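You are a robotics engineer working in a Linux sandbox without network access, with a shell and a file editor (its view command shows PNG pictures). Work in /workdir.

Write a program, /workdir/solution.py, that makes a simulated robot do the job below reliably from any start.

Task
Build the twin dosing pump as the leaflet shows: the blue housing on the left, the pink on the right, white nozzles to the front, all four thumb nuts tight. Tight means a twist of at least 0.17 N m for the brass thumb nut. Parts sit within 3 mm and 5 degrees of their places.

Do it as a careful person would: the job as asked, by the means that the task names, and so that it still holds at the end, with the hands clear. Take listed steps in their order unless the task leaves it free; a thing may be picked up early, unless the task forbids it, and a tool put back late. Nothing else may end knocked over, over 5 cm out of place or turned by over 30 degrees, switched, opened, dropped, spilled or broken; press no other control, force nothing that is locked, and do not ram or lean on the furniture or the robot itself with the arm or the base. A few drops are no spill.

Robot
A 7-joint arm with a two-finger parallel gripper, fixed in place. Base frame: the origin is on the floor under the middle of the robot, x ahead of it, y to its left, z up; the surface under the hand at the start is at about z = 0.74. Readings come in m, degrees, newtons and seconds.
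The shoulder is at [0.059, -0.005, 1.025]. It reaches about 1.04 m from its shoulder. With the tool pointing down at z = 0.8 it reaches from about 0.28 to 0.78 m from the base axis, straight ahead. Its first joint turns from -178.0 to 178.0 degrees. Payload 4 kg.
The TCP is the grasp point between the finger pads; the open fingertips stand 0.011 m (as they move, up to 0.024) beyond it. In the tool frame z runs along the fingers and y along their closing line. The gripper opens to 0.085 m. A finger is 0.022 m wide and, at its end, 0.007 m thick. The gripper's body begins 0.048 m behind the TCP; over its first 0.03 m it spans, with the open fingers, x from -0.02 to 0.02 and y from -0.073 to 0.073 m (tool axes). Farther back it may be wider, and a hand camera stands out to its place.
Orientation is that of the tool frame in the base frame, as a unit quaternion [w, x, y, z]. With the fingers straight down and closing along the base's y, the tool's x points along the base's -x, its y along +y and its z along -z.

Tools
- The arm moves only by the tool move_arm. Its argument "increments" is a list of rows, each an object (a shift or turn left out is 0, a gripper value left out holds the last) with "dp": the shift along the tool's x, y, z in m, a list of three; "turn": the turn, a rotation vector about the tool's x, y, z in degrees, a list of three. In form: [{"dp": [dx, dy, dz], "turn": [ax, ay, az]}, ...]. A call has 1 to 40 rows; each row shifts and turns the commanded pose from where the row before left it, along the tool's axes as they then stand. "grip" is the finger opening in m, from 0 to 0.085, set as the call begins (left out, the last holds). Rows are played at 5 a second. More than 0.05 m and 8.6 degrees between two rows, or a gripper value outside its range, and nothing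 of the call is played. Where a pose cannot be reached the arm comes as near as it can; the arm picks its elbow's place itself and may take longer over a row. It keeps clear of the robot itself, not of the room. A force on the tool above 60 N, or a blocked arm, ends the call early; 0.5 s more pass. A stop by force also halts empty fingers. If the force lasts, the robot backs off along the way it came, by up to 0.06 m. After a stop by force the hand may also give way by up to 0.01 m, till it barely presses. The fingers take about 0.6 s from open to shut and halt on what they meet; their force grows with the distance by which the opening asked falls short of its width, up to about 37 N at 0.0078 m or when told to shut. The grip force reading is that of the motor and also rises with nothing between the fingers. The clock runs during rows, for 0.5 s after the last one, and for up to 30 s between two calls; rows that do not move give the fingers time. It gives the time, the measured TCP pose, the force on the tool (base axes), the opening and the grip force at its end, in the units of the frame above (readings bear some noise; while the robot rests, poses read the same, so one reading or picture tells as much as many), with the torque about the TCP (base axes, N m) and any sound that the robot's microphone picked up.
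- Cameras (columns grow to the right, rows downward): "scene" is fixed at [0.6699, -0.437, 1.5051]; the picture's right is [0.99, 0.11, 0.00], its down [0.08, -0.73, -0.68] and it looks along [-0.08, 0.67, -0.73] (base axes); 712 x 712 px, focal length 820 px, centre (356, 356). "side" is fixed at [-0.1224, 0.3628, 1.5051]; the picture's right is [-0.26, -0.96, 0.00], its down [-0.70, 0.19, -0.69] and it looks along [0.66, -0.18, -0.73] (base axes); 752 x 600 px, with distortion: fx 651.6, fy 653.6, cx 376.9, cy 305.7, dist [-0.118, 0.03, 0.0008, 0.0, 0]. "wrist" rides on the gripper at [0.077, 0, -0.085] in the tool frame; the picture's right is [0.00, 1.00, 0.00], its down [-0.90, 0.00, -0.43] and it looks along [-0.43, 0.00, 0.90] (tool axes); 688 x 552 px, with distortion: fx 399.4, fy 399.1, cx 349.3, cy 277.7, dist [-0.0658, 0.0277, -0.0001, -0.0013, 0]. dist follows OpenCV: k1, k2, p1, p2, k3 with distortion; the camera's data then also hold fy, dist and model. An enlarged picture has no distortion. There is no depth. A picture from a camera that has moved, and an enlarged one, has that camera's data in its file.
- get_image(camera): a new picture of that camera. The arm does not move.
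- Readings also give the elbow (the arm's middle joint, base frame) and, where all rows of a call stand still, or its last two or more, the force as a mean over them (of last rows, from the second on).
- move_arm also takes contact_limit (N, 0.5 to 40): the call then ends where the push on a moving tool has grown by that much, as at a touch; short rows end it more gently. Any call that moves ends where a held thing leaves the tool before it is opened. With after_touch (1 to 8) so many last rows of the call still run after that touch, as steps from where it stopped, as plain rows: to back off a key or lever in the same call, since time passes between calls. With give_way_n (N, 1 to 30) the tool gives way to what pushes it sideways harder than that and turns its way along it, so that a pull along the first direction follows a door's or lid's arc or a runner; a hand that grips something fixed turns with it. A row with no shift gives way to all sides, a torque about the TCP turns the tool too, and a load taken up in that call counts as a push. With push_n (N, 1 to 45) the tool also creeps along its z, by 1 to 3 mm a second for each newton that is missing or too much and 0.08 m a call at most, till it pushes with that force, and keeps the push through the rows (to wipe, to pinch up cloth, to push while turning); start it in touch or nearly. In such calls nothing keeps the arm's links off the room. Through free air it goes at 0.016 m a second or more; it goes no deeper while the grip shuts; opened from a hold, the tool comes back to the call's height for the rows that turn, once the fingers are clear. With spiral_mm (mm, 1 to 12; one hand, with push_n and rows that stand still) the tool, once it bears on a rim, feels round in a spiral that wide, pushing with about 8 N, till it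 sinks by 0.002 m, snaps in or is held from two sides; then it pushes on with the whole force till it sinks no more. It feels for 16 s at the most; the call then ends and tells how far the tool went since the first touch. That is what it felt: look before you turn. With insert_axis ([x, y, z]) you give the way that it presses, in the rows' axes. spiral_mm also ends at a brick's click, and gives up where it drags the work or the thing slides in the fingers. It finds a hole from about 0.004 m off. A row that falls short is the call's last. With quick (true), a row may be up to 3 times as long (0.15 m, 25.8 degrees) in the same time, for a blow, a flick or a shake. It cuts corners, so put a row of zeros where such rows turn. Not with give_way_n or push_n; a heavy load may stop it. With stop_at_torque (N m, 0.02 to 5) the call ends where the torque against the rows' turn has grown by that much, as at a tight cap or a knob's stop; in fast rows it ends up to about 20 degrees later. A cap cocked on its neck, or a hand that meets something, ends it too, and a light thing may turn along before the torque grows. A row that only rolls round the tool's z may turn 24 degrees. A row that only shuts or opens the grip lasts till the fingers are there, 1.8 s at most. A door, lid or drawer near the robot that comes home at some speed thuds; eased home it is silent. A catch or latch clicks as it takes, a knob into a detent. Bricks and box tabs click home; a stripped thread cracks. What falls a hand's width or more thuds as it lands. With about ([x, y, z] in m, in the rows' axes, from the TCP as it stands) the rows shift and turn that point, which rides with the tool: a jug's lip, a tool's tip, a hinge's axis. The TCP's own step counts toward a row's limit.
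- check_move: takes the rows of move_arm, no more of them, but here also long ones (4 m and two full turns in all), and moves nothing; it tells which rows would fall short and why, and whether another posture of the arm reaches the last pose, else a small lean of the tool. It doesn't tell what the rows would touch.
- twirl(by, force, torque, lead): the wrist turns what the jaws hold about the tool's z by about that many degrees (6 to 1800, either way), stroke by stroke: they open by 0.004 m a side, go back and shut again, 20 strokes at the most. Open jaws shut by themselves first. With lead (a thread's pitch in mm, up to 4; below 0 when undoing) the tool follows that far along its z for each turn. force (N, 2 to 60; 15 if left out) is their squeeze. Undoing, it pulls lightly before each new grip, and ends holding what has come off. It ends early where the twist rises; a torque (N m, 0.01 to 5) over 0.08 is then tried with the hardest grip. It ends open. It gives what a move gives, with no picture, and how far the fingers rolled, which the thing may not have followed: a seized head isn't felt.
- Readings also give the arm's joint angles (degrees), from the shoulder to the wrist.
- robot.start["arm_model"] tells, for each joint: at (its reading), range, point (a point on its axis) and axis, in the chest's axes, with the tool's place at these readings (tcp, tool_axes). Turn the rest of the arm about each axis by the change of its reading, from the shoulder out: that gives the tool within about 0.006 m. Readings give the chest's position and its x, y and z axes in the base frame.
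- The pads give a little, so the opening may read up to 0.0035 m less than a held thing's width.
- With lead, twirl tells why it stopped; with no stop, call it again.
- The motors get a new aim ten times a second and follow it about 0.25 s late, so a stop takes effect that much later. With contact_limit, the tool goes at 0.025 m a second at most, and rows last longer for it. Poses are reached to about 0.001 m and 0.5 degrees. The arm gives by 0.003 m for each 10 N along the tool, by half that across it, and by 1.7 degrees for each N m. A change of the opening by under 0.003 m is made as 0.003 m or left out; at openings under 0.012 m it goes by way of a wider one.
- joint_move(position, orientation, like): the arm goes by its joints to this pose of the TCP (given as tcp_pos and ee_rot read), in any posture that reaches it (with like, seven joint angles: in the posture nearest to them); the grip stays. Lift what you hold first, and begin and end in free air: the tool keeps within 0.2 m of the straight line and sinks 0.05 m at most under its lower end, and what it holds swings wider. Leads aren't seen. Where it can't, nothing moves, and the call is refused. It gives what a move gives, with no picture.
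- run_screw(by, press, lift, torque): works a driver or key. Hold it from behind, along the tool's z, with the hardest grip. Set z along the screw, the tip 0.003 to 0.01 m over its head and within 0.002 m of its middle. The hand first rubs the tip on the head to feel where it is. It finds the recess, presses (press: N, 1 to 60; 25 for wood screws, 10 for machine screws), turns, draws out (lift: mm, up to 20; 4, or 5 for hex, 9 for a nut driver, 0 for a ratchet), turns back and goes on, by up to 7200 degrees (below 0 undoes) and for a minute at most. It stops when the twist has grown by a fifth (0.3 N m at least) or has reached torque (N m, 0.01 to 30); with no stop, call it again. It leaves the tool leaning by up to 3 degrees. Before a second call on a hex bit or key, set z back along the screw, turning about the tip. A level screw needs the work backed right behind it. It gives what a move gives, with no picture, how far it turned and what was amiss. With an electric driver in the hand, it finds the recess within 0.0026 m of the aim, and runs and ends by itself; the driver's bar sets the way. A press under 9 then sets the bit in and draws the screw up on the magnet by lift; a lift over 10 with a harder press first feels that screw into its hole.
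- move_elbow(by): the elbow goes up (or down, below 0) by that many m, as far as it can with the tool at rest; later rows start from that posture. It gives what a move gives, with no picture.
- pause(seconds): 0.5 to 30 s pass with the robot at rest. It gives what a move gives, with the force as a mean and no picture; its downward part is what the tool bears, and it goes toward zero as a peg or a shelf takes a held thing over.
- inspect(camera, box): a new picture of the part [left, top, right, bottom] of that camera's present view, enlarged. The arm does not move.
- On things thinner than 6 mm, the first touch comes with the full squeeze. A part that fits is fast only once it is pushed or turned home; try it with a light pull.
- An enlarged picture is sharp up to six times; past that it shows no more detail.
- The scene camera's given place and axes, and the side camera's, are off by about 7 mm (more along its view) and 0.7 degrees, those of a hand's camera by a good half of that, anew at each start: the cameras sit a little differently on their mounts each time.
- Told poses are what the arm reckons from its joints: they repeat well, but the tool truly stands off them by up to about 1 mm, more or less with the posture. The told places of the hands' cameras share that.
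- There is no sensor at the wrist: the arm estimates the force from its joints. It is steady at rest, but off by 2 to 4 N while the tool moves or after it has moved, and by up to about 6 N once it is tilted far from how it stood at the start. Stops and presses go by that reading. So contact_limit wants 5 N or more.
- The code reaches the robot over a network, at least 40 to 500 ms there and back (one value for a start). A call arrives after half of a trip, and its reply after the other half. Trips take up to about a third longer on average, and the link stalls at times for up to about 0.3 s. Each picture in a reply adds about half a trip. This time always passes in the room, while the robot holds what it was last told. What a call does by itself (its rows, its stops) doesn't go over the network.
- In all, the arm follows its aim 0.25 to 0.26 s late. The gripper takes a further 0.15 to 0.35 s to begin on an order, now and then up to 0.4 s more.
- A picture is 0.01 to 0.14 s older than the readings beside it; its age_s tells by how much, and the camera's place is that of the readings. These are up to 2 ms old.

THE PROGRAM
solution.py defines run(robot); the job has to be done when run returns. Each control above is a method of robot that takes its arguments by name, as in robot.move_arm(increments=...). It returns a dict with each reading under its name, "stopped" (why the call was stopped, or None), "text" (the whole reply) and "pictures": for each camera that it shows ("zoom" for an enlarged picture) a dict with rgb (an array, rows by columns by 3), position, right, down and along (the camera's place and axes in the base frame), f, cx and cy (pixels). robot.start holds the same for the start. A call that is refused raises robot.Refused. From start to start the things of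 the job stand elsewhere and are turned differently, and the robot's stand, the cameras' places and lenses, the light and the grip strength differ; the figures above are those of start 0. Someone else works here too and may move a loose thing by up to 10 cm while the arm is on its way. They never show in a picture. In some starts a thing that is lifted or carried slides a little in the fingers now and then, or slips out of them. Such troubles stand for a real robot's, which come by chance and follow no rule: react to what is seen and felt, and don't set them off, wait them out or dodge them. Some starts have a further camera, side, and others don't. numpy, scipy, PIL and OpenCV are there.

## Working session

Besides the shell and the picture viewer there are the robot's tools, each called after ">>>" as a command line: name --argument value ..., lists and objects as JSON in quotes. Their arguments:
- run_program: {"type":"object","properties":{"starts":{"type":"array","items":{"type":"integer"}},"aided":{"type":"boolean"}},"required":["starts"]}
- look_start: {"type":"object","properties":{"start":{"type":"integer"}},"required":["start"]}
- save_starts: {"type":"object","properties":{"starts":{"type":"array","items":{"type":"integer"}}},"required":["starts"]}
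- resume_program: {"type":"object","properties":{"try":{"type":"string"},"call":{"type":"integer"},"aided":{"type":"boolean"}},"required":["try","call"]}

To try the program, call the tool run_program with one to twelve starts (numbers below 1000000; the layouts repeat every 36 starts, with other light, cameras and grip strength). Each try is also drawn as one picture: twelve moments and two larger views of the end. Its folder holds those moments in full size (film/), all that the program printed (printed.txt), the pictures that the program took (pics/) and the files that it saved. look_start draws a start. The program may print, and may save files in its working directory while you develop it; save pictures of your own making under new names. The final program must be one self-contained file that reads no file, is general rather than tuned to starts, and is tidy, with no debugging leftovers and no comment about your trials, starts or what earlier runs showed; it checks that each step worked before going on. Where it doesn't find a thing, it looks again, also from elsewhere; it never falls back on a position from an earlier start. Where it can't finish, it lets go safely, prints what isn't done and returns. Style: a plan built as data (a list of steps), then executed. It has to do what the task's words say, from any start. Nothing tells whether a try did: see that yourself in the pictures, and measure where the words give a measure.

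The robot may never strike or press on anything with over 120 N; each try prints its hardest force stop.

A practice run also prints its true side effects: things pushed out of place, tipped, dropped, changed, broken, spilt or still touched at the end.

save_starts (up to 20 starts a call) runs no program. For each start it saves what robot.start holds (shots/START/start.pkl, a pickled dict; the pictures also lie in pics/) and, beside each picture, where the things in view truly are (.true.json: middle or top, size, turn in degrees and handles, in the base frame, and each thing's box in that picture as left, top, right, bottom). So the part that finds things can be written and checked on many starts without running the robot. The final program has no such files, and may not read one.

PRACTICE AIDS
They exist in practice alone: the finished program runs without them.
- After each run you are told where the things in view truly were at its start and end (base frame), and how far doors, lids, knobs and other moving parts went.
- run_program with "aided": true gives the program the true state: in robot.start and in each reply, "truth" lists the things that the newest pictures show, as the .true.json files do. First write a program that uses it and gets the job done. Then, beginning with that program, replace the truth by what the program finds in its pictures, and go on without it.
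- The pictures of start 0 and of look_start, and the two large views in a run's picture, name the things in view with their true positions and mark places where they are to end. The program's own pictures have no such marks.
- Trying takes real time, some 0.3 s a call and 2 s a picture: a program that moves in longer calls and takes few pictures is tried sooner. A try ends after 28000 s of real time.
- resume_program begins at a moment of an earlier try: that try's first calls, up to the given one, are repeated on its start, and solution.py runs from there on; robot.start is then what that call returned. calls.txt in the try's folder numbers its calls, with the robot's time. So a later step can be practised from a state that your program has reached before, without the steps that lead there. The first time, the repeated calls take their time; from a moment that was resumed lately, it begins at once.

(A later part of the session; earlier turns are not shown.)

```bash
cd /workdir/dev && cat p5_bench.py debug.py x_fast.py lib.py runlib.py rep.sh seg.sh fits.py mont.py
```

```text
# ---------------------------------------------------------------- what is where

class Bench:
    def __init__(self):
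        self.table = TABLE_Z
        self.drive = None    # its pose
        self.built = {}      # for each step done, the pose of its part on the drive
        self.loose = []
        self.trays = []
        self.fixtures = []   # points on the trays' rims and on the leaflet
        self.vacated = []    # places from which parts were taken

    def floor(self, point):
        """The point, dropped onto the table or into the tray that lies under it."""
        inside = any((np.abs(place(inverse(tray), point)[:2]) < TRAY * MM).all() for tray in self.trays)
        return np.append(point[:2], self.table + inside * TRAY_FLOOR * MM)

    def things(self):
        on_drive = [Thing(step.kind, self.drive @ pose) for step, pose in self.built.items()]
        return [Thing(DRIVE, self.drive)] + on_drive + self.loose

    def is_new(self, thing):
        """Whether the thing stands where nothing else is known to."""
        core = thing.kind.rings[-1]
        if (np.abs(place(inverse(self.drive), thing.position)[:2]) / MM < BODY + 0.5 * core).all():
            return False
        return all(apart(thing.position, other.position) > 0.8 * (core + other.kind.rings[-1]) * MM
                   for other in self.loose)

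    def obstacles(self, near, without=None):
        clouds = [place(thing.pose, thing.kind.bulk.skin()) for thing in self.things() if thing is not without]
        points = np.vstack(clouds + self.fixtures)
        return points[(apart(points, near) < 0.22) & (points[:, 2] > near[2] - 8 * MM)]

    def blockers(self, thing):
        """What may hide the thing from the camera."""
        return [(other.kind.shape, other.pose, MM) for other in self.things()
                if other is not thing and apart(thing.position, other.position) < 0.08 + other.kind.radius * MM]

    def parts(self, without=()):
        """What is on the drive, as one shape."""
        shape = Shape()
        for step, pose in self.built.items():
            if step not in without:
                shape.add(step.kind.shape, pose)
        return shape

    def assembly(self, without=()):
        shape = self.parts(without)
        shape.add(DRIVE.shape, np.eye(4))
        return shape

    def group(self, step):
        """The step and those built on it, and their parts as one shape in the frame of the first."""
        steps, shape = [other for other in self.built if step in (other, other.base)], Shape()
        for other in steps:
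            shape.add(other.kind.shape, inverse(self.built[step]) @ self.built[other])
        return steps, shape

    def top_rings(self):
        """The level and the radii of the topmost large circles on the drive's left and on its right."""
        rings = [DRIVE.rings] * 2
        for step, pose in self.built.items():
            if step.kind.radius > 20:
                rings[int(pose[0, 3] > 0)] = (pose[2, 3] / MM + step.kind.rings[0], *step.kind.rings[1:])
        return rings

    def seat(self, step):
        base = self.drive if step.base is None else self.drive @ self.built[step.base]
        return base @ frame(np.array(step.spot) * MM)

    def free_spot(self, kind, hand):
        """A vacated place with room for a part of that kind, in easy reach."""
        def cost(spot):
            room = apart(self.obstacles(spot + 9 * MM * UP), spot).min(initial=1) / MM - kind.radius
            return crowding(room / 5) + 20 * abs(apart(spot, hand.shoulder) - 0.52)
        return frame(self.floor(min(self.vacated, key=cost)))


# ---------------------------------------------------------------- choosing how to hold a part

TILTS = (0, 6, -6, 12, -12, 18, -18, 24, 30, 36)
SHIFTS = (0, 3, -3, 6, -6)
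TWIRL_TWIST = 90.0
Hold = namedtuple("Hold", "tool width cost")
Landing = namedtuple("Landing", "yaw drop cost")


def crowding(gap):
    """The cost of passing things with that gap (mm)."""
    return 0.5 * max(0.0, 5 - gap) ** 2 if gap > 0 else 60 - 20 * gap


def regrip_cost(kind):
    """The cost of setting a part down and taking it anew."""
    return 9.0 if kind is NUT else 40.0


class Planner:
    def __init__(self, bench, hand):
        self.bench, self.hand = bench, hand
        self.snags = []      # tool poses at which a pick has failed

    def awkwardness(self, tool, best_twist=0.0):
        if not all(self.hand.reaches(raised(tool, height)) for height in (0, 0.06)):
            return np.inf
        twist, (roll, bend) = self.hand.twist(tool), self.hand.wrist(tool)
        if abs(twist) + roll > 170 or roll > 55 or bend < 6:
            return np.inf
        return 0.01 * abs(twist - best_twist) + 0.1 * (max(0, abs(twist) + roll - 135) + max(0, roll - 25, 16 - bend))

    def holds(self, thing):
        kind = thing.kind
        snags = [heading_of(snag) for snag in self.snags if apart(snag[:3, 3], thing.position) < 0.025]
        for direction, width in kind.grips:
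            headings = np.arange(0, 360, 15) if direction is None else np.array([-90, 90]) + direction
            for heading, tilt, shift in product(headings + yaw_of(thing.pose), TILTS, SHIFTS):
                axes = pointing(heading, tilt)
                level = max(kind.tip, kind.ledge + 1.5 + 11 * np.sin(np.radians(abs(tilt))))
                tips = thing.position + MM * (level * UP + shift * np.cross(UP, axes[:, 1]))
                tool = frame(tips - fingertip(width) * MM * axes[:, 2], axes)
                doubt = 6 * sum(abs(wrap(heading - snag, 180)) < 25 for snag in snags)
                yield Hold(tool, width, 0.12 * abs(tilt) + 0.5 * abs(shift) + doubt + self.awkwardness(tool))

    def landing(self, seat, held, width, points, drops=(0,), best_twist=0.0, period=0):
        """The best way to bring a held part to the seat. It is let go by one of the drops (mm) above it."""
        options = []
        for yaw, drop in product(np.arange(0, 360, period or 15), drops):
            tool = seat @ frame(drop * MM * UP, yaw=yaw) @ inverse(held.pose)
            options.append((0.3 * drop + self.awkwardness(tool, best_twist), yaw, drop, tool))
        best = Landing(0, 0, np.inf)
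        for cost, yaw, drop, tool in sorted(options, key=lambda option: option[0]):
            if cost < best.cost:
                cost += crowding(clearance(tool, width + 4, width, points))
                best = min(best, Landing(yaw, drop, cost), key=lambda landing: landing.cost)
        return best

    def mounting(self, step, held, width, points):
        """The landing on the step's seat. A nut must sit on the tool's axis, to be turned."""
        seat = self.bench.seat(step)
        if step.kind is NUT:
            square = held.pose[2, 2] < -np.cos(np.radians(4)) and np.linalg.norm(held.position[:2]) < 2.5 * MM
            return self.landing(seat, held, width, points, best_twist=TWIRL_TWIST) if square else Landing(0, 0, np.inf)
        drops = (0, 4, 7, 10.5) if step.kind is ROLLER else (0,)
        return self.landing(seat, held, width, points, drops, period=step.kind.period)

    def hold(self, thing, step):
        """The best way to take the thing so that it can be mounted."""
        around = self.bench.obstacles(thing.position, thing)
        at_seat = self.bench.obstacles(self.bench.seat(step)[:3, 3])
        best, landings = Hold(None, 0, np.inf), {}
        for tool, width, cost in sorted(self.holds(thing), key=lambda hold: hold.cost):
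            if cost >= best.cost:
                break
            cost += crowding(clearance(tool, width + 8, width, around))
            if cost < best.cost:
                held = Thing(thing.kind, inverse(tool) @ thing.pose)
                period = thing.kind.period if thing.kind.period > 45 else 1
                key = *np.round(held.position, 4), round(heading_of(inverse(held.pose))) % period
                if key not in landings:
                    landings[key] = min(self.mounting(step, held, width, at_seat).cost, regrip_cost(thing.kind))
                if cost + landings[key] < best.cost and self.hand.can_travel(tool, CLEAR_Z):
                    best = Hold(tool, width, cost + landings[key])
        if best.tool is None:
            raise Trouble(f"the {thing.kind.name} is out of reach")
        return best


# ================= development hooks
import pickle, sys, time, os
np.set_printoptions(precision=2, suppress=True, linewidth=170)
_LOG = open('log.txt', 'w'); _N = [0]; _JOB = [None]
def note(*a):
    t = _JOB[0].hand.reply.get('t') if _JOB[0] else 0
    print(f'[{t}]', *a, file=_LOG, flush=True)
_fit = fit
def fit(shape, pose, views, spread, reaches=(1.5, 0.8, 0.4), expected=None, axes=np.eye(3)):
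    f = _fit(shape, pose, views, spread, reaches, expected, axes)
    who = [sys._getframe(i).f_code.co_name for i in (1, 2, 3)]
    if any(w in QUIET for w in who): return f
    _N[0] += 1
    d = offset(f.pose, pose if expected is None else expected)
    d = np.concatenate([d[:3] @ axes, d[3:] @ axes])
    name = next((k.name for k in (DRIVE, ROTOR, ROLLER, CAGE, BLUE, PINK, NUT) if k.shape is shape), 'shape')
    note(f'  fit{_N[0]}', who[1] if who[0] == 'locate' else who[0], name, d, f'{f.share:.2f}/{f.count}', (f.pose[:3, 3] * 1e3).round(1), round(yaw_of(f.pose), 1))
    v = max(views[::-1], key=lambda v: v.scale(f.pose[:3, 3]))
    im = v.rgb[:, :, ::-1].copy()
    for p in v.outline(shape, f.pose)[2]:
        cv2.circle(im, (int(round(p[0] * 16)), int(round(p[1] * 16))), 24, (0, 255, 0), -1, cv2.LINE_AA, 4)
    cv2.imwrite(f'fit{_N[0]:03d}.jpg', im, [cv2.IMWRITE_JPEG_QUALITY, 80])
    return f
QUIET = ('detect', 'detect_drive', 'detect_trays')
_init = Job.__init__
def _init2(self, robot):
    _init(self, robot); _JOB[0] = self
Job.__init__ = _init2
def _trace(cls, name, show):
    f = getattr(cls, name)
    def g(self, *a, **k):
        t0 = time.process_time()
        try: r = f(self, *a, **k)
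        except Trouble as e:
            if not getattr(e, 'seen', False): note('TROUBLE in', name, e); e.seen = True
            raise
        if show: note(name, show(self, a, r), f'cpu {time.process_time() - t0:.1f}')
        return r
    setattr(cls, name, g)
def _hold(self, a, r):
    t = r.tool
    return f'{a[0].kind.name} twist {self.hand.twist(t):.0f} tilt {turn_of(pointing(heading_of(t)).T @ t[:3, :3])[1]:.0f} rel {(inverse(t) @ a[0].pose)[:3, 3] * 1e3} w {r.width} cost {r.cost:.1f}'
_trace(Planner, 'hold', _hold)
_trace(Job, 'do', lambda s, a, r: f'{a[0].name} DONE joints {s.hand.reply["joint angles"]} {s.hand.wrist(s.hand.pose)}')
_trace(Job, 'calibrate', lambda s, a, r: offset(s.eyes.correction, np.eye(4)))
_trace(Hand, 'set_grip', lambda s, a, r: f'{a[0]} -> {r:.1f} {s.reply["finger_force"]} N {s.reply["force"]}')
_trace(Hand, 'feel', lambda s, a, r: f'left {r:.1f} {s.reply["force"]} {"STOP" if s.reply["stopped"] else ""}')
_trace(Job, 'find_front', lambda s, a, r: f'{s.bench.drive[:3, 3] * 1e3} {yaw_of(s.bench.drive):.1f}')
_trace(Job, 'survey', lambda s, a, r: f'trays {len(s.bench.trays)} leaflet {len(s.bench.fixtures[-1]) if s.bench.fixtures else 0} ' + str({k.name: sum(t.kind is k for t in s.bench.loose) for k in PARTS}))
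_trace(Job, 'set_down', lambda s, a, r: '')
_trace(Job, 'get_bearings', None)
_trace(Hand, 'can_travel', None)
def _spy(name, show):
    f = globals()[name]
    def g(*a, **k):
        r = f(*a, **k); note('  ', name, show(a, r)); return r
    globals()[name] = g
_spy('label_contrast', lambda a, r: f'{r:.2f}')
_spy('facing', lambda a, r: f'{r:.2f}')
_spy('calibrate', lambda a, r: np.array(r[2]))
_confirm = Job.confirm
def _confirm2(self, thing):
    _confirm(self, thing); note('   confirm', thing.kind.name, thing in self.bench.loose)
Job.confirm = _confirm2
_follow = Hand.follow
def _follow2(self, *a, **k):
    r = _follow(self, *a, **k)
    if r and 'contact_limit' not in k: note('STOPPED', r, self.reply['force'], self.reply['grip_width'], self.reply['tcp_pos'])
    if 'sound' in self.reply or 'heard' in self.reply: note('SOUND', self.reply.get('sound'), self.reply.get('heard'))
    return r
Hand.follow = _follow2
_insist = Job.insist
def _insist2(self, action, *a):
    if time.time() - _T0 > LIMIT: raise Trouble('dev time limit')
    return _insist(self, action, *a)
Job.insist = _insist2
_T0, LIMIT = time.time(), 12000
_unwind = Hand.unwind
def _unwind2(self):
    j = self.joints; _unwind(self)
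    if self.joints is not j: note('UNWOUND', j, self.joints)
Hand.unwind = _unwind2
_run = Hand.run
def _run2(self, poses, grip=None):
    try: _run(self, poses, grip)
    except Trouble:
        note('RUNFAIL', offset(self.pose, poses[-1]), self.joints, self.twist(poses[-1]), self.wrist(poses[-1]), self.reply['text'].splitlines()[-1][:200]); raise
Hand.run = _run2

# ---- dev: no run-down, go on after a lost part, look at drops
def _screw(self, step): self.let_go()
Job.screw = _screw
TRIES = 4
_recover = Job.recover
def _recover2(self):
    had = self.held; at = place(self.hand.pose, had.position) if had else None
    _recover(self)
    if had and self.held is None:
        _DROPS.append(1); n = len(_DROPS)
        note('DROP', had.kind.name, at * 1e3, 'rel drive', place(inverse(self.bench.drive), at) * 1e3)
        spot = np.append(at[:2], 0.76)
        self.hand.travel(self.eyes.station(spot, self.hand.bearing(spot), 0, 0.33), 0.95, WIDE_OPEN)
        cv2.imwrite(f'drop{n}.jpg', self.view().rgb[:, :, ::-1])
        cv2.imwrite(f'dropz{n}.jpg', self.view(spot, 70).rgb[:, :, ::-1])
Job.recover, _DROPS = _recover2, []
def _find(self, step):
    if step.kind in _GONE and not any(t.kind is step.kind for t in self.bench.loose): raise Trouble('gone')
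    try: return _find0(self, step)
    except Trouble: _GONE.add(step.kind); raise
_find0, Job.find, _GONE = Job.find, _find, set()
def run(robot):
    job = Job(robot)
    job.insist(job.get_bearings); job.insist(job.survey)
    for step in PLAN:
        if step.base and step.base not in job.bench.built: continue
        if step.kind is NUT and not any(s.kind.period == 360 and s.spot[0] * step.spot[0] > 0 for s in job.bench.built): continue
        try: job.insist(job.do, step)
        except Trouble as e:
            print('skipped', step.name, e)
            if job.held: break
    job.withdraw()
"""dev: load the parts as one namespace"""
import sys,pickle,json,time
sys.path.insert(0,'/workdir/dev')
import os
_src=''.join(open('/workdir/dev/'+f).read() for f in ('p1_vision.py','p2_parts.py','p3_hand.py','p4_eyes.py','p5_bench.py','p6_job.py') if os.path.exists('/workdir/dev/'+f))
open('/tmp/_all.py','w').write(_src)
exec(compile(_src,'/tmp/_all.py','exec'))
from mont import mont
np.set_printoptions(precision=2,suppress=True,linewidth=170)
def draw(view,items,img=None):
    im=view.rgb[:,:,::-1].copy() if img is None else img
    for it in items:
        shape,pose=it[:2]; col=it[2] if len(it)>2 else (0,255,0)
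        _,_,px,_,_=view.outline(shape,pose)
        for p in px: cv2.circle(im,(int(round(p[0]*16)),int(round(p[1]*16))),14,col,-1,cv2.LINE_AA,4)
    return im
def boxes(view,shape,pose,im,col=(0,255,255)):
    for bp,half in shape.boxes:
        c=np.array(list(product((-1,1),repeat=3)))*half
        P=place(pose@bp,c)
        for i,j in combinations(range(8),2):
            if bin(i^j).count('1')==1:
                L=P[i]+np.linspace(0,1,8)[:,None]*(P[j]-P[i])
                if (((L-view.pose[:3,3])@view.pose[:3,2])<0.02).any(): continue
                cv2.polylines(im,[np.clip(view.project(L)*16,-1e6,1e6).astype(np.int32)],False,col,1,cv2.LINE_AA,4)
    return im
def truth_pose(t):
    P=frame([t['centre'][0],t['centre'][1],t['foot_top_z'][0]],yaw=t['yaw'])
    if 'housing' in t['name']: P=P@frame([0,.0045,0])
    return P
from lib import *
import re,glob
def pic(d,n,corr):
    k=[c[0] for c in calls(d) if c[2] in('inspect','get_image')].index(n)
    f=sorted(glob.glob(f'{d}/pics/*.json'),key=lambda f:int(os.path.basename(f).split('_')[0])); f=[x for x in f if '/000_' not in x][k]
    p=json.load(open(f)); p['rgb']=cv2.imread(f[:-4]+'png')[:,:,::-1]
    v=View(p,corr); v.tool=v.told@inverse(MOUNT); return v
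def calls(d):
    return [(int(l.split()[0]),float(l.split()[1]),l.split()[3]) for l in open(d+'/calls.txt') if l[0].isdigit()]
def nums(s): return np.array(s.split(),float)
def correction(d):
    l=[l for l in open(d+'/log.txt') if re.match(r'\[[\d.]+\] calibrate \[',l)][-1]
    return nudged(np.eye(4),nums(re.search(r'calibrate \[(.*?)\]',l).group(1)))
def fitline(l):
    m=re.match(r'\[([\d.]+)\]\s+fit(\d+) (\w+) (.*?) \[(.*?)\] ([\d.]+)/(\d+) \[(.*?)\] (\S+)',l)
    if m: return dict(t=float(m[1]),n=int(m[2]),who=m[3],name=m[4],d=nums(m[5]),share=float(m[6]),pose=frame(nums(m[8])*MM,yaw=float(m[9])))
#!/bin/bash
# rep.sh run-prefix
cd /workdir/runs
for d in $1_start*; do echo "== $d end $(stat -c %y $d/log.txt | cut -c12-16) done $(grep -c DONE $d/log.txt)"; grep "TROUBLE\|STOPPED\|SOUND\|UNWOUND\|RUNFAIL\|DROP" $d/log.txt | grep -v "TROUBLE.*a move was stopped" | sed 's/TROUBLE in [a-z_]* //; s/; the commanded pose is now the measured one//; s/  */ /g' | head -${2:-8} | cut -c1-170; done
#!/bin/bash
# seg.sh run t0 t1
awk -F'[][]' -v a=$2 -v b=$3 '$2+0>=a && $2+0<=b' /workdir/runs/$1/log.txt | grep -v "fit[0-9]* confirm\|   confirm" | sed 's/np.int64//; s/np.float64//; s/ cpu [0-9.]*$//; s/  */ /g' | cut -c1-${4:-190}
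import sys,glob,cv2
from mont import mont
d=sys.argv[1]
if not d.startswith('/'): d=sorted(glob.glob('/workdir/runs/'+d+'*'))[-1]
n=[int(a) for a in sys.argv[2:]]
cols=3 if len(n)>4 else 2
cv2.imwrite('/workdir/dev/m1.png',mont([f'{d}/fit{i:03d}.jpg' for i in n],cols,640 if len(n)<=9 else 480,labels=n))
import cv2,numpy as np,sys
def mont(files,cols,w,h=None,labels=None):
    ims=[]
    for i,f in enumerate(files):
        im=cv2.imread(f) if isinstance(f,str) else f
        hh=h or int(w*im.shape[0]/im.shape[1])
        s=min(w/im.shape[1],hh/im.shape[0])
        r=cv2.resize(im,None,fx=s,fy=s,interpolation=cv2.INTER_AREA if s<1 else cv2.INTER_CUBIC)
        c=np.zeros((hh,w,3),np.uint8); c[:r.shape[0],:r.shape[1]]=r[:hh,:w]
        if labels: cv2.putText(c,str(labels[i]),(4,18),0,0.6,(0,0,255),2)
        ims.append(c)
    while len(ims)%cols: ims.append(np.zeros_like(ims[0]))
    return np.vstack([np.hstack(ims[i:i+cols]) for i in range(0,len(ims),cols)])
```

```bash
cd /workdir/dev && cat p6_job.py
```

```text
# ---------------------------------------------------------------- the job

TRIES = 8
SNUG, TIGHT = 0.22, 0.32   # N m; the reading of the torque may be off by 0.1
LOOKOUT_Z = 1.08
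LOOKOUTS = [(0.56, 24, bearing) for bearing in (-48, -24, 0, 24, 48)] + \
           [(0.44, 0, bearing) for bearing in (48, 24, 0, -24, -48)]
FAR_LOOKOUTS = [(0.5, 12, bearing) for bearing in (-72, -36, -12, 12, 36, 72)]
STATIONS = ((0, 0), (0, 25), (-70, 20), (-150, 0), (70, 20), (150, 0))


class Job:
    def __init__(self, robot):
        self.robot = robot
        self.hand = Hand(robot)
        self.eyes = Eyes(robot, self.hand)
        self.bench = Bench()
        self.planner = Planner(self.bench, self.hand)
        self.held, self.width = None, 0.0
        self.jams = 0

    def level(self):
        """The height of the TCP at which the hand and what it holds pass over everything."""
        return CLEAR_Z + (np.linalg.norm(self.held.position) + 0.01 if self.held else 0.025)

    def view(self, point=None, radius=0.0):
        """The camera's whole view, or an enlarged one of what lies within radius (mm) of the point."""
        view = self.eyes.whole() if point is None else self.eyes.close_up(point, radius)
        if self.held:
            view.blockers.append((self.held.kind.bulk, view.tool @ self.held.pose, 1.5 * MM))
        return view

    def lookout(self, centre, distance, tilt, bearing):
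        """The pose high above the bench that lies at that distance and bearing from the centre's."""
        bearing += self.hand.bearing(centre)
        return self.hand.within_reach(frame(self.hand.around(bearing, distance, LOOKOUT_Z), pointing(bearing, tilt)))

    # ---- finding the drive

    def find_drive(self):
        """Looks for the drive from where the hand is, and then from lookouts to both sides."""
        bench, shape = self.bench, self.bench.assembly()
        centre = (self.hand.pose if bench.drive is None else bench.drive)[:3, 3].copy()
        for bearing in (None, 0, 20, 40, -20, -40, -60, -80, 60, 80):
            if bearing is not None:
                self.hand.travel(self.lookout(centre, 0.5, 14, bearing), LOOKOUT_Z)
            found = detect_drive(self.view(), shape, bench.top_rings())
            if found:
                view = self.view(place(found.pose, [0, 0, 0.075]), 100)
                found = fit(shape, found.pose, [view], (3, 3, 3, 0.5, 0.5, 2), (3, 1.5, 0.8))
            if found and found.share > 0.4:
                yaw = yaw_of(found.pose)
                if bench.drive is None:
                    bench.drive = frame(found.pose[:3, 3], yaw=yaw)
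                else:
                    before = yaw_of(bench.drive)
                    bench.drive = frame([*found.pose[:2, 3], bench.table], yaw=before + wrap(yaw - before, 180))
                return
        raise Trouble("the drive was not found")

    def calibrate(self):
        """Looks at the drive from all round, to learn how the camera sits on its mount."""
        bench, sightings = self.bench, []
        middle = np.append(bench.drive[:2, 3], TABLE_Z + DECK * MM)
        for twist, tilt in STATIONS:
            self.hand.travel(self.eyes.station(middle, self.hand.bearing(middle) + twist, tilt, 0.23), 0.93)
            view = self.view()
            rough = locate(DRIVE, bench.drive, [view], 20, 3, 6).pose
            views = [self.view(place(rough, [x * MM, 0, 0.075]), 53) for x in (-SHAFT_X, SHAFT_X)]
            found = fit(DRIVE.shape, rough, views, (10, 10, 10, 1, 1, 3))
            if found.share < 0.3:
                raise Trouble("the drive is not where it was")
            sightings.append((view.pose, found))
        correction, drive, misfits = calibrate(sightings, self.eyes.correction)
        if max(misfits) > 4:
            raise Trouble("the looks at the drive do not agree")
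        self.eyes.correction, bench.drive, bench.table = correction, drive, drive[2, 3]

    def find_front(self):
        """Looks at the long face that is turned towards the robot. The front is the one with the labels."""
        bench = self.bench
        bearing = self.hand.bearing(bench.drive[:3, 3])
        if abs(wrap(yaw_of(bench.drive) - 90 - bearing)) < 90:
            bench.drive = bench.drive @ frame(yaw=180)
        twist = np.clip(wrap(yaw_of(bench.drive) - 90 - bearing), -150, 150)
        face = place(bench.drive, np.array([0, -BODY[1], 33]) * MM)
        self.hand.travel(self.eyes.station(face, bearing + twist, -16, 0.27), 0.93)
        view = self.view()
        self.follow_drive([view])
        if label_contrast(view, bench.drive) < 0.3:
            bench.drive = bench.drive @ frame(yaw=180)

    # ---- finding the parts

    def scan(self, near=None):
        """Notes the parts in view that are not yet known, each after a closer look."""
        view = self.view()
        for kind in PARTS:
            for pose in detect(view, kind):
                thing = Thing(kind, pose)
                if self.bench.is_new(thing) and (near is None or apart(near, thing.position) < 0.15):
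                    self.confirm(thing)
        return view

    def confirm(self, thing):
        kind, view = thing.kind, self.view(thing.middle, 1.1 * thing.kind.radius + 8)
        found = locate(kind, thing.pose, [view], 3, 4, 3)
        side = facing(view, found.pose) if kind.period == 360 else 1.0
        whole = found.count > 0.85 * len(view.bare().outline(kind.shape, found.pose)[0])
        if found.share > 0.55 and whole and has_colour(kind, found.pose, view) and abs(side) > 0.25:
            thing.pose = frame(found.pose[:3, 3], yaw=yaw_of(found.pose) + 180 * (side < 0))
            self.bench.loose.append(thing)

    def survey(self):
        bench, views = self.bench, []
        for lookout in LOOKOUTS:
            self.hand.travel(self.lookout(bench.drive[:3, 3], *lookout), LOOKOUT_Z, WIDE_OPEN)
            views.append(self.scan())
        bench.trays = detect_trays(views, bench.drive[:3, 3])
        bench.fixtures = [place(tray, TRAY_SHAPE.skin()) for tray in bench.trays]
        if len(bench.trays) == 2:
            bench.fixtures.append(detect_leaflet(views, bench.trays, self.hand.shoulder))

    def find(self, step):
        """A loose part for the step. If none is known, looks for one from here and from the lookouts."""
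        bench = self.bench
        poses = [self.lookout(bench.drive[:3, 3], *lookout) for lookout in LOOKOUTS + FAR_LOOKOUTS]
        while not any(thing.kind is step.kind for thing in bench.loose):
            if not poses:
                raise Trouble(f"no {step.kind.name} was found")
            poses.sort(key=lambda pose: apart(pose[:3, 3], self.hand.pose[:3, 3]))
            self.hand.travel(poses.pop(0), LOOKOUT_Z, WIDE_OPEN)
            self.scan()
        return min((thing for thing in bench.loose if thing.kind is step.kind),
                   key=lambda thing: apart(thing.position, bench.seat(step)[:3, 3]))

    # ---- picking up

    def look_at(self, thing, slack, swing):
        """Measures where the thing stands. If it is gone, it is forgotten and looked for close by."""
        view = self.view(thing.middle, 1.1 * thing.kind.radius + slack + 4)
        view.blockers += self.bench.blockers(thing)
        pose = frame(self.bench.floor(thing.position), thing.pose[:3, :3])
        found = locate(thing.kind, pose, [view], slack, swing, 0.3)
        if found.share < 0.35:
            self.bench.loose.remove(thing)
            raise Trouble(f"the {thing.kind.name} is not where it was")
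        thing.pose = frame(found.pose[:3, 3], yaw=yaw_of(found.pose))

    def pick(self, thing, step):
        hand, level = self.hand, self.level()
        hold = self.planner.hold(thing, step)
        hand.travel(hand.within_reach(raised(hold.tool, level - hold.tool[2, 3])), level, hold.width + 30)
        self.planner.snags.append(hold.tool)
        self.scan(thing.position)
        self.look_at(thing, 6, 5)
        self.planner.snags.pop()
        hold = self.planner.hold(thing, step)
        self.planner.snags.append(hold.tool)
        grasp = inverse(hold.tool) @ thing.pose
        hover = (thing.kind.height - thing.kind.tip + 14) * MM
        hand.travel(raised(hold.tool, hover), level, hold.width + 8)
        self.look_at(thing, 2, 2)
        tool = thing.pose @ inverse(grasp)
        hand.go(raised(tool, hover - 8 * MM))
        if hand.feel(tool, 8, 2.5 * MM) > 2.5:
            raise Trouble(f"the fingers met something beside the {thing.kind.name}")
        if not -4.5 < hand.set_grip(0) - hold.width < 1.5:
            hand.set_grip(hold.width + 8)
            raise Trouble(f"the fingers did not close on the {thing.kind.name}")
        self.planner.snags.pop()
        self.bench.loose.remove(thing)
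        self.bench.vacated.append(thing.position)
        self.held, self.width = Thing(thing.kind, inverse(hand.pose) @ thing.pose), hold.width
        hand.go(raised(hand.aim, 0.03), step=0.01)
        self.check_hold()

    def check_hold(self):
        """Measures how the part sits in the fingers; it may have slid."""
        kind = self.held.kind
        view = self.eyes.close_up(place(self.hand.pose, self.held.middle), 1.1 * kind.radius + 9)
        found = locate_held(kind, view, self.held.pose)
        if found.share < 0.35:
            raise Trouble(f"the {kind.name} is not in the fingers as it should be")
        self.held.pose = inverse(view.tool) @ found.pose

    def holds_on(self):
        return self.held is not None and abs(self.hand.opening - self.width + 1.5) < 4

    # ---- putting on

    def follow_drive(self, views):
        """Measures where the drive is. The parts on it have some play, so they count only as proof."""
        bench = self.bench
        expected, spread = frame([*bench.drive[:2, 3], bench.table], bench.drive[:3, :3]), (1, 1, 0.4, 0.02, 0.02, 0.5)
        parts = (bench.parts(), expected, 0.5 * MM)
        found = fit(DRIVE.shape, expected, [view.behind(parts) for view in views], spread, (3, 1.5, 0.8, 0.4))
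        if found.share < 0.5 and fit(bench.assembly(), found.pose, views, spread).share < 0.35:
            self.find_drive()
            raise Trouble("the drive is not where it was")
        bench.drive = frame(found.pose[:3, 3], yaw=yaw_of(found.pose))

    def follow_part(self, step, view, spread):
        """Measures where the part of that step is on the drive; what it carries goes along."""
        bench = self.bench
        steps, shape = bench.group(step)
        view = view.behind((bench.assembly(steps), bench.drive, 0.3 * MM))
        found = fit(shape, bench.drive @ bench.built[step], [view], spread)
        if found.share < 0.3:
            raise Trouble(f"the {step.name} is not in its place")
        change = inverse(bench.drive) @ frame(found.pose[:3, 3], yaw=yaw_of(found.pose)) @ inverse(bench.built[step])
        for other in steps:
            bench.built[other] = change @ bench.built[other]

    def sight_seat(self, step):
        """Measures afresh where the step's part has to go."""
        whole = self.view()
        side = np.sign((step.base or step).spot[0])
        spot = (step.spot[:2] if step.kind is NUT else (side * SHAFT_X, 0))
        view = self.view(place(self.bench.drive, np.array([*spot, 85]) * MM), 50)
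        self.follow_drive([view, whole])
        if step.base:
            self.follow_part(step.base, view, (0.7, 0.7, 0.1, 0.05, 0.05, 5))

    def height_over(self, seat):
        return (place(self.hand.pose, self.held.position)[2] - seat[2, 3]) / MM

    def let_go(self):
        hand, self.held = self.hand, None
        hand.set_grip(self.width + 4)
        hand.go(raised(hand.aim, 0.03), step=0.01)
        hand.go(raised(hand.aim, 0.01), max(60, self.width + 20))

    def set_down(self):
        """Stands the held part on a free spot."""
        bench, held = self.bench, self.held
        spot = bench.free_spot(held.kind, self.hand)
        landing = self.planner.landing(spot, held, self.width, bench.obstacles(spot[:3, 3] + 9 * MM * UP))
        spot = spot @ frame(yaw=landing.yaw)
        self.hand.travel(raised(spot, 0.02) @ inverse(held.pose), self.level())
        self.check_hold()
        self.hand.go(raised(spot, 5 * MM) @ inverse(held.pose))
        self.hand.feel(raised(spot, -2.5 * MM) @ inverse(held.pose), 6)
        self.let_go()
        bench.loose.append(Thing(held.kind, spot))

    def mount(self, step):
        hand, bench = self.hand, self.bench
        landing = self.planner.mounting(step, self.held, self.width, bench.obstacles(bench.seat(step)[:3, 3]))
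        if landing.cost > regrip_cost(step.kind):
            return self.set_down()
        aside = 0.6 * turn([0, 0, 137.5 * self.jams])[0] * (self.jams > 1)

        def tool_at(height):
            return bench.seat(step) @ frame((aside + height * UP) * MM, yaw=landing.yaw) @ inverse(self.held.pose)

        above = tool_at((CLEAR_Z - bench.seat(step)[2, 3]) / MM)
        back = turn([0, 0, heading_of(above)])[:, 0] * (30 + 0.7 * step.kind.radius) * MM
        hand.travel(hand.within_reach(frame(above[:3, 3] - back, above[:3, :3])), self.level())
        self.check_hold()
        self.sight_seat(step)
        hand.travel(tool_at(step.entry + 6), above[2, 3])
        self.check_hold()
        hand.go(tool_at(step.entry + 3))
        rest = THREAD - NUT_SEAT if step.kind is NUT else landing.drop
        hand.feel(tool_at(landing.drop or rest - 1.5), 6 if step.kind is NUT else 10)
        note("landed", step.name, landing, round(self.height_over(bench.seat(step)) - rest, 2), hand.reply["force"])
        if self.height_over(bench.seat(step)) > rest + min(3, (step.entry - rest) / 2) or not self.holds_on():
            self.jams += 1
            raise Trouble(f"the {step.name} did not go on")
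        self.jams, bench.built[step] = 0, inverse(bench.drive) @ raised(bench.seat(step), (rest - landing.drop) * MM)
        if step.kind is NUT:
            self.twirl(step, 150, SNUG)
        else:
            self.let_go()

    def seat_error(self, step):
        """Looks how far (mm, degrees) the part of that step is from its seat."""
        bench = self.bench
        part = Thing(step.kind, bench.drive @ bench.built[step])
        view = self.view(part.middle, 1.2 * step.kind.radius + 7)
        if step.kind is NUT:
            bench.built[step] = inverse(bench.drive) @ locate(NUT, part.pose, [view], 1.5, 10, 0.5).pose
        self.follow_part(step, view, (0.5, 0.5, 2, 0.1, 0.1, 6))
        error = offset(bench.drive @ bench.built[step], bench.seat(step))
        note("seat", step.name, error)
        return error

    def twirl(self, step, angle, torque):
        """Turns the nut that is between the fingers. Tells whether the torque was reached."""
        reply = self.hand.resume(self.robot.twirl(by=angle, force=15, torque=torque, lead=PITCH))
        note("twirl", reply.get("fingers rolled"), reply.get("strokes"), reply["stopped"], reply["joint angles"], reply["force"])
        self.held = None
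        self.hand.set_grip(self.width + 10)
        lower = raised(self.bench.built[step], -reply.get("fingers rolled", 0) / 360 * PITCH * MM)
        self.bench.built[step] = raised(lower, max(0.0, NUT_SEAT * MM - lower[2, 3]))
        return "torque" in (reply["stopped"] or "")

    def screw(self, step):
        """Runs the nut down its stud until it is snug, and then tightens it."""
        hand, bench, snug, slipped = self.hand, self.bench, False, False

        def tool_at(height):
            grasp = place(bench.drive @ bench.built[step], (NUT.tip + fingertip(self.width) + height) * MM * UP)
            return frame(grasp, pointing(hand.bearing(grasp) + TWIRL_TWIST))

        if np.linalg.norm(offset(hand.pose, tool_at(0))[:3]) > 8:
            hand.travel(tool_at(20), self.level(), self.width + 10)
        for _ in range(8):
            down = self.seat_error(step)[2] < (THREAD - NUT_SEAT) / 2
            hand.travel(tool_at(0), 0)
            if not (snug and down):
                snug = self.twirl(step, 900, SNUG)
            elif self.twirl(step, 90, TIGHT) or slipped:
                return self.let_go()
            else:
                snug, slipped = False, True
        raise Trouble(f"the {step.name} did not get tight")

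    # ---- the steps

    def recover(self):
        """Brings the hand back to a safe height, with the part if it still has it."""
        self.hand.follow([self.hand.aim])
        if not self.holds_on():
            self.held = None
        self.hand.rise(self.level())
        self.hand.unwind()

    def insist(self, action, *arguments):
        """Repeats the action until it goes through."""
        for attempt in range(1, TRIES + 1):
            try:
                return action(*arguments)
            except Trouble:
                self.recover()
                if attempt == TRIES:
                    raise

    def get_bearings(self):
        self.hand.unwind()
        self.find_drive()
        self.calibrate()
        self.find_front()

    def do(self, step):
        for _ in range(3):
            if step not in self.bench.built:
                if self.held is None:
                    self.hand.unwind()
                    self.pick(self.find(step), step)
                self.mount(step)
        if step not in self.bench.built:
            raise Trouble(f"there is no way to hold the {step.kind.name} for its seat")
        if step.kind is NUT:
            self.screw(step)
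        self.seat_error(step)

    def withdraw(self):
        """Sets down what is still in the hand, and lifts the hand clear."""
        self.recover()
        if self.held:
            self.insist(self.set_down)
        self.hand.rise(1.0)


def run(robot):
    job, left = Job(robot), list(PLAN)
    try:
        job.insist(job.get_bearings)
        job.insist(job.survey)
        while left:
            job.insist(job.do, left[0])
            left.pop(0)
    except Trouble as trouble:
        print(f"Stopped because {trouble}. Not done:", ", ".join(step.name for step in left))
    try:
        job.withdraw()
    except Trouble as trouble:
        print(f"A part is still in the hand because {trouble}.")
```

```bash
cd /workdir/dev && ./rep.sh 022 6 | grep -A6 "start15\|start19\|start3 " ; grep -n "check_hold\|locate_held" /workdir/runs/022_start15/log.txt | grep roller | awk '{print}' | sed 's/  */ /g' | cut -c1-150 | tail -40
```

```text
== 022_start15 end 20:34 done 9
[652.8] the roller 4 of the right rotor did not go on
[667.9] the roller 4 of the right rotor did not go on
[683.0] the roller 4 of the right rotor did not go on
[698.1] the roller 4 of the right rotor did not go on
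== 022_start16 end 20:38 done 18
[9.9] UNWOUND [120.3, -45.2, 79.0, 91.1, 44.6, 96.9, 141.0] [-5.7, 18.8, 2.4, 70.1, -0.8, 91.2, 0.7]
--
== 022_start19 end 20:23 done 5
[323.5] the roller 4 of the left rotor did not go on
[333.9] UNWOUND [1.9, 24.2, 8.5, 118.3, -80.8, 25.5, 107.4] [9.0, 18.8, 2.1, 70.0, -0.7, 91.3, 0.9]
[344.7] the roller 4 of the left rotor did not go on
[355.3] the roller 4 of the left rotor did not go on
[365.8] the roller 4 of the left rotor did not go on
== 022_start24 end 20:42 done 18
== 022_start3 end 20:41 done 17
[847.9] the back thumb nut on the right did not go on
[858.8] the back thumb nut on the right did not go on
[869.8] the back thumb nut on the right did not go on
[880.5] the back thumb nut on the right did not go on
== 022_start7 end 20:39 done 15
[613.8] STOPPED stopped in row 14: the held thing left the tool [-0.3, 0.1, -2.2] 0.0 [0.4834, 0.2523, 0.9496]
134:[230.8] fit68 locate_held roller [-0.06 0.33 -0.06 -0.06 0.06 0. ] 0.86/59 [160.3 369.2 769.9] -2.0
135:[235.9] fit69 locate_held roller [-0.02 0.03 0.03 -0.03 0.01 -0. ] 0.86/59 [426.6 214.8 874.2] 35.8
138:[240.2] fit72 locate_held roller [ 0.06 -0.02 -0.07 0.09 0.03 -0. ] 0.83/60 [414.3 248.4 834.4] 35.8
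153:[274.8] fit77 locate_held roller [-0.18 -0.45 -0.04 0.01 0.22 0. ] 0.75/53 [534.8 -28.7 769.1] 2.3
154:[280.4] fit78 locate_held roller [-0.04 0.03 0.06 -0. 0.01 -0. ] 0.83/53 [391.6 203.7 875.2] 110.6
157:[284.6] fit81 locate_held roller [ 0.03 0. -0.03 -0.01 0.03 -0. ] 0.87/53 [380.7 236.8 833.5] 111.0
170:[344.1] fit85 locate_held roller [-0.36 0.29 0.29 0.15 0.03 0.12] 0.71/59 [190. 540.1 773.5] 2.9
171:[349.6] fit86 locate_held roller [ 0.25 0.05 -0.36 -0.17 0.09 -0.14] 0.74/58 [367. 236.4 875.2] -69.0
174:[353.9] fit89 locate_held roller [ 0.13 0. -0.18 0.01 0.06 0.01] 0.83/58 [396.1 257.7 834.3] -70.0
187:[404.9] fit93 locate_held roller [-0.04 -0.08 -0.54 0.13 0.11 -0.17] 0.97/58 [573.3 -47.4 769.7] -2.5
188:[410.0] fit94 locate_held roller [ 0.28 -0. -0.47 0. -0.12 -0. ] 0.88/57 [376.8 205.9 875.3] 34.9
191:[414.2] fit97 locate_held roller [-0.13 -0.04 0.2 0.06 -0.01 -0.08] 0.91/53 [406. 225.3 833.4] 35.4
204:[446.1] fit101 locate_held roller [-0.33 0.34 -0.12 0.11 0.27 -0. ] 0.78/58 [668.4 5.1 774.1] 2.4
205:[451.8] fit102 locate_held roller [-0.02 0.03 0.04 -0.03 0. -0. ] 0.81/58 [531.7 257.8 875.5] 111.4
208:[456.0] fit105 locate_held roller [-0. 0. 0.01 0.05 -0. 0. ] 0.84/58 [518.5 289. 834.1] 111.4
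221:[491.6] fit109 locate_held roller [ 0.79 -0.11 -0.11 -0.07 -1.18 -0.01] 0.17/59 [717.2 2.7 774.3] 1.3
222:[491.6] fit110 locate_held roller [ 0.19 0.1 0.02 0.37 0.16 -0.01] 0.83/60 [713.5 3.4 774.2] 1.3
223:[497.3] fit111 locate_held roller [ 0.1 0.03 -0.2 -0.06 -0.11 -0. ] 0.92/60 [489.4 242.7 874.5] 111.5
226:[501.4] fit114 locate_held roller [-0. 0.02 0.06 -0.07 0.12 0. ] 0.90/60 [485.2 276.3 833.2] 113.1
239:[563.3] fit118 locate_held roller [-1.01 0.31 0.29 -0.11 0.04 -0.1 ] 0.68/59 [162.2 554.1 774.3] -2.6
240:[570.9] fit119 locate_held roller [ 0.16 -0.03 -0.3 0.02 0.06 0.01] 0.93/59 [472.2 314.7 874.8] -172.0
243:[575.1] fit122 locate_held roller [ 0.04 -0.01 -0.05 0.04 0.03 0.04] 0.93/59 [500.8 294.4 834. ] -172.5
256:[633.4] fit126 locate_held roller [-0.28 0.05 -0.37 -0.02 -1.39 -0.02] 0.25/59 [132.3 529.4 773.8] -2.5
257:[633.4] fit127 locate_held roller [-0.05 0.03 0.83 0.35 0.81 0.98] 0.70/54 [140.9 519.8 767.9] -0.8
258:[643.5] fit128 locate_held roller [ 0.68 0.02 -1.03 0. 0.4 0.01] 0.81/52 [508. 294.1 876.7] 142.7
261:[647.6] fit131 locate_held roller [ 0.17 -0.09 -0.16 0.13 0.12 0.37] 0.88/52 [513.6 260.4 834.8] 142.0
265:[658.5] fit132 locate_held roller [ 0.29 -0.33 -0.99 0.36 -0.96 1.01] 0.85/53 [498.3 296.7 875.4] 156.7
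268:[662.7] fit135 locate_held roller [0.06 0.03 0.73 0.05 1.48 0.16] 0.88/52 [511.7 263.6 832.9] 157.5
272:[673.7] fit136 locate_held roller [-0.12 -0.01 0.21 0.04 0.11 0.1 ] 0.90/52 [497.3 296.3 874.2] 157.4
275:[677.9] fit139 locate_held roller [-0.05 0.02 0.03 -0.03 -0.15 -0.08] 0.88/51 [511.6 264.8 834.1] 157.5
279:[688.8] fit140 locate_held roller [ 0.12 -0.01 -0.08 0.01 0.27 0.02] 0.90/50 [497.8 295.6 874.7] 157.8
282:[693.0] fit143 locate_held roller [-0.11 0.03 0.04 -0.02 -0.28 -0.05] 0.86/51 [512.6 263.6 833.9] 157.9
286:[708.8] fit144 locate_held roller [ 0.49 -0.02 -0.54 -0.05 0.47 -0.13] 0.82/50 [570.9 -46. 760.3] 105.3
```

```bash
cd /workdir/dev && grep -n "locate_held" /workdir/runs/022_start19/log.txt | grep roller | sed 's/  */ /g' | cut -c1-150 | sed -n '9,18p'; python3 fits.py 022_start15 126 127 128 131 135 143
```

```text
164:[261.3] fit84 locate_held roller [ 0.01 -0.01 0.01 0.02 0.03 0.02] 0.98/59 [608. 44. 833.] -119.0
177:[311.8] fit88 locate_held roller [-0.26 0.8 -0.04 0.13 0.04 0.16] 0.59/59 [574.6 433.3 774.7] 1.5
178:[311.8] fit89 locate_held roller [-0.09 0.66 -0.17 0.42 -1.57 1.02] 0.44/57 [573.9 431.1 766. ] 0.3
179:[316.6] fit90 locate_held roller [ 0.01 0.01 0.01 0.01 -0.04 0.01] 0.47/58 [568.6 61.2 874.2] -43.9
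180:[316.6] fit91 locate_held roller [ 0.6 -0.06 -0.13 -0.04 2.28 -0.12] 0.66/56 [562.2 57.3 870.2] -44.9
183:[319.5] fit94 locate_held roller [ 0.52 0.24 -0.48 -0.32 0.66 -1.03] 0.81/53 [598.8 79.1 833.9] -43.5
188:[338.8] fit95 locate_held roller [ 1.19 0.11 -1.17 0.01 -0.01 0.03] 1.00/51 [607.3 46.8 876.2] 30.9
191:[341.0] fit98 locate_held roller [ 0.13 0.03 -0.18 -0.03 0. -0.1 ] 0.98/51 [597.8 80.1 833.4] 31.8
195:[349.4] fit99 locate_held roller [ 0.18 -0.02 -0.19 0.02 0.13 0.07] 0.98/51 [607. 45.3 874.8] 31.4
198:[351.6] fit102 locate_held roller [-0.11 0.02 0.11 -0.02 -0.11 -0.08] 1.00/51 [597.9 79.6 832.9] 31.5
```

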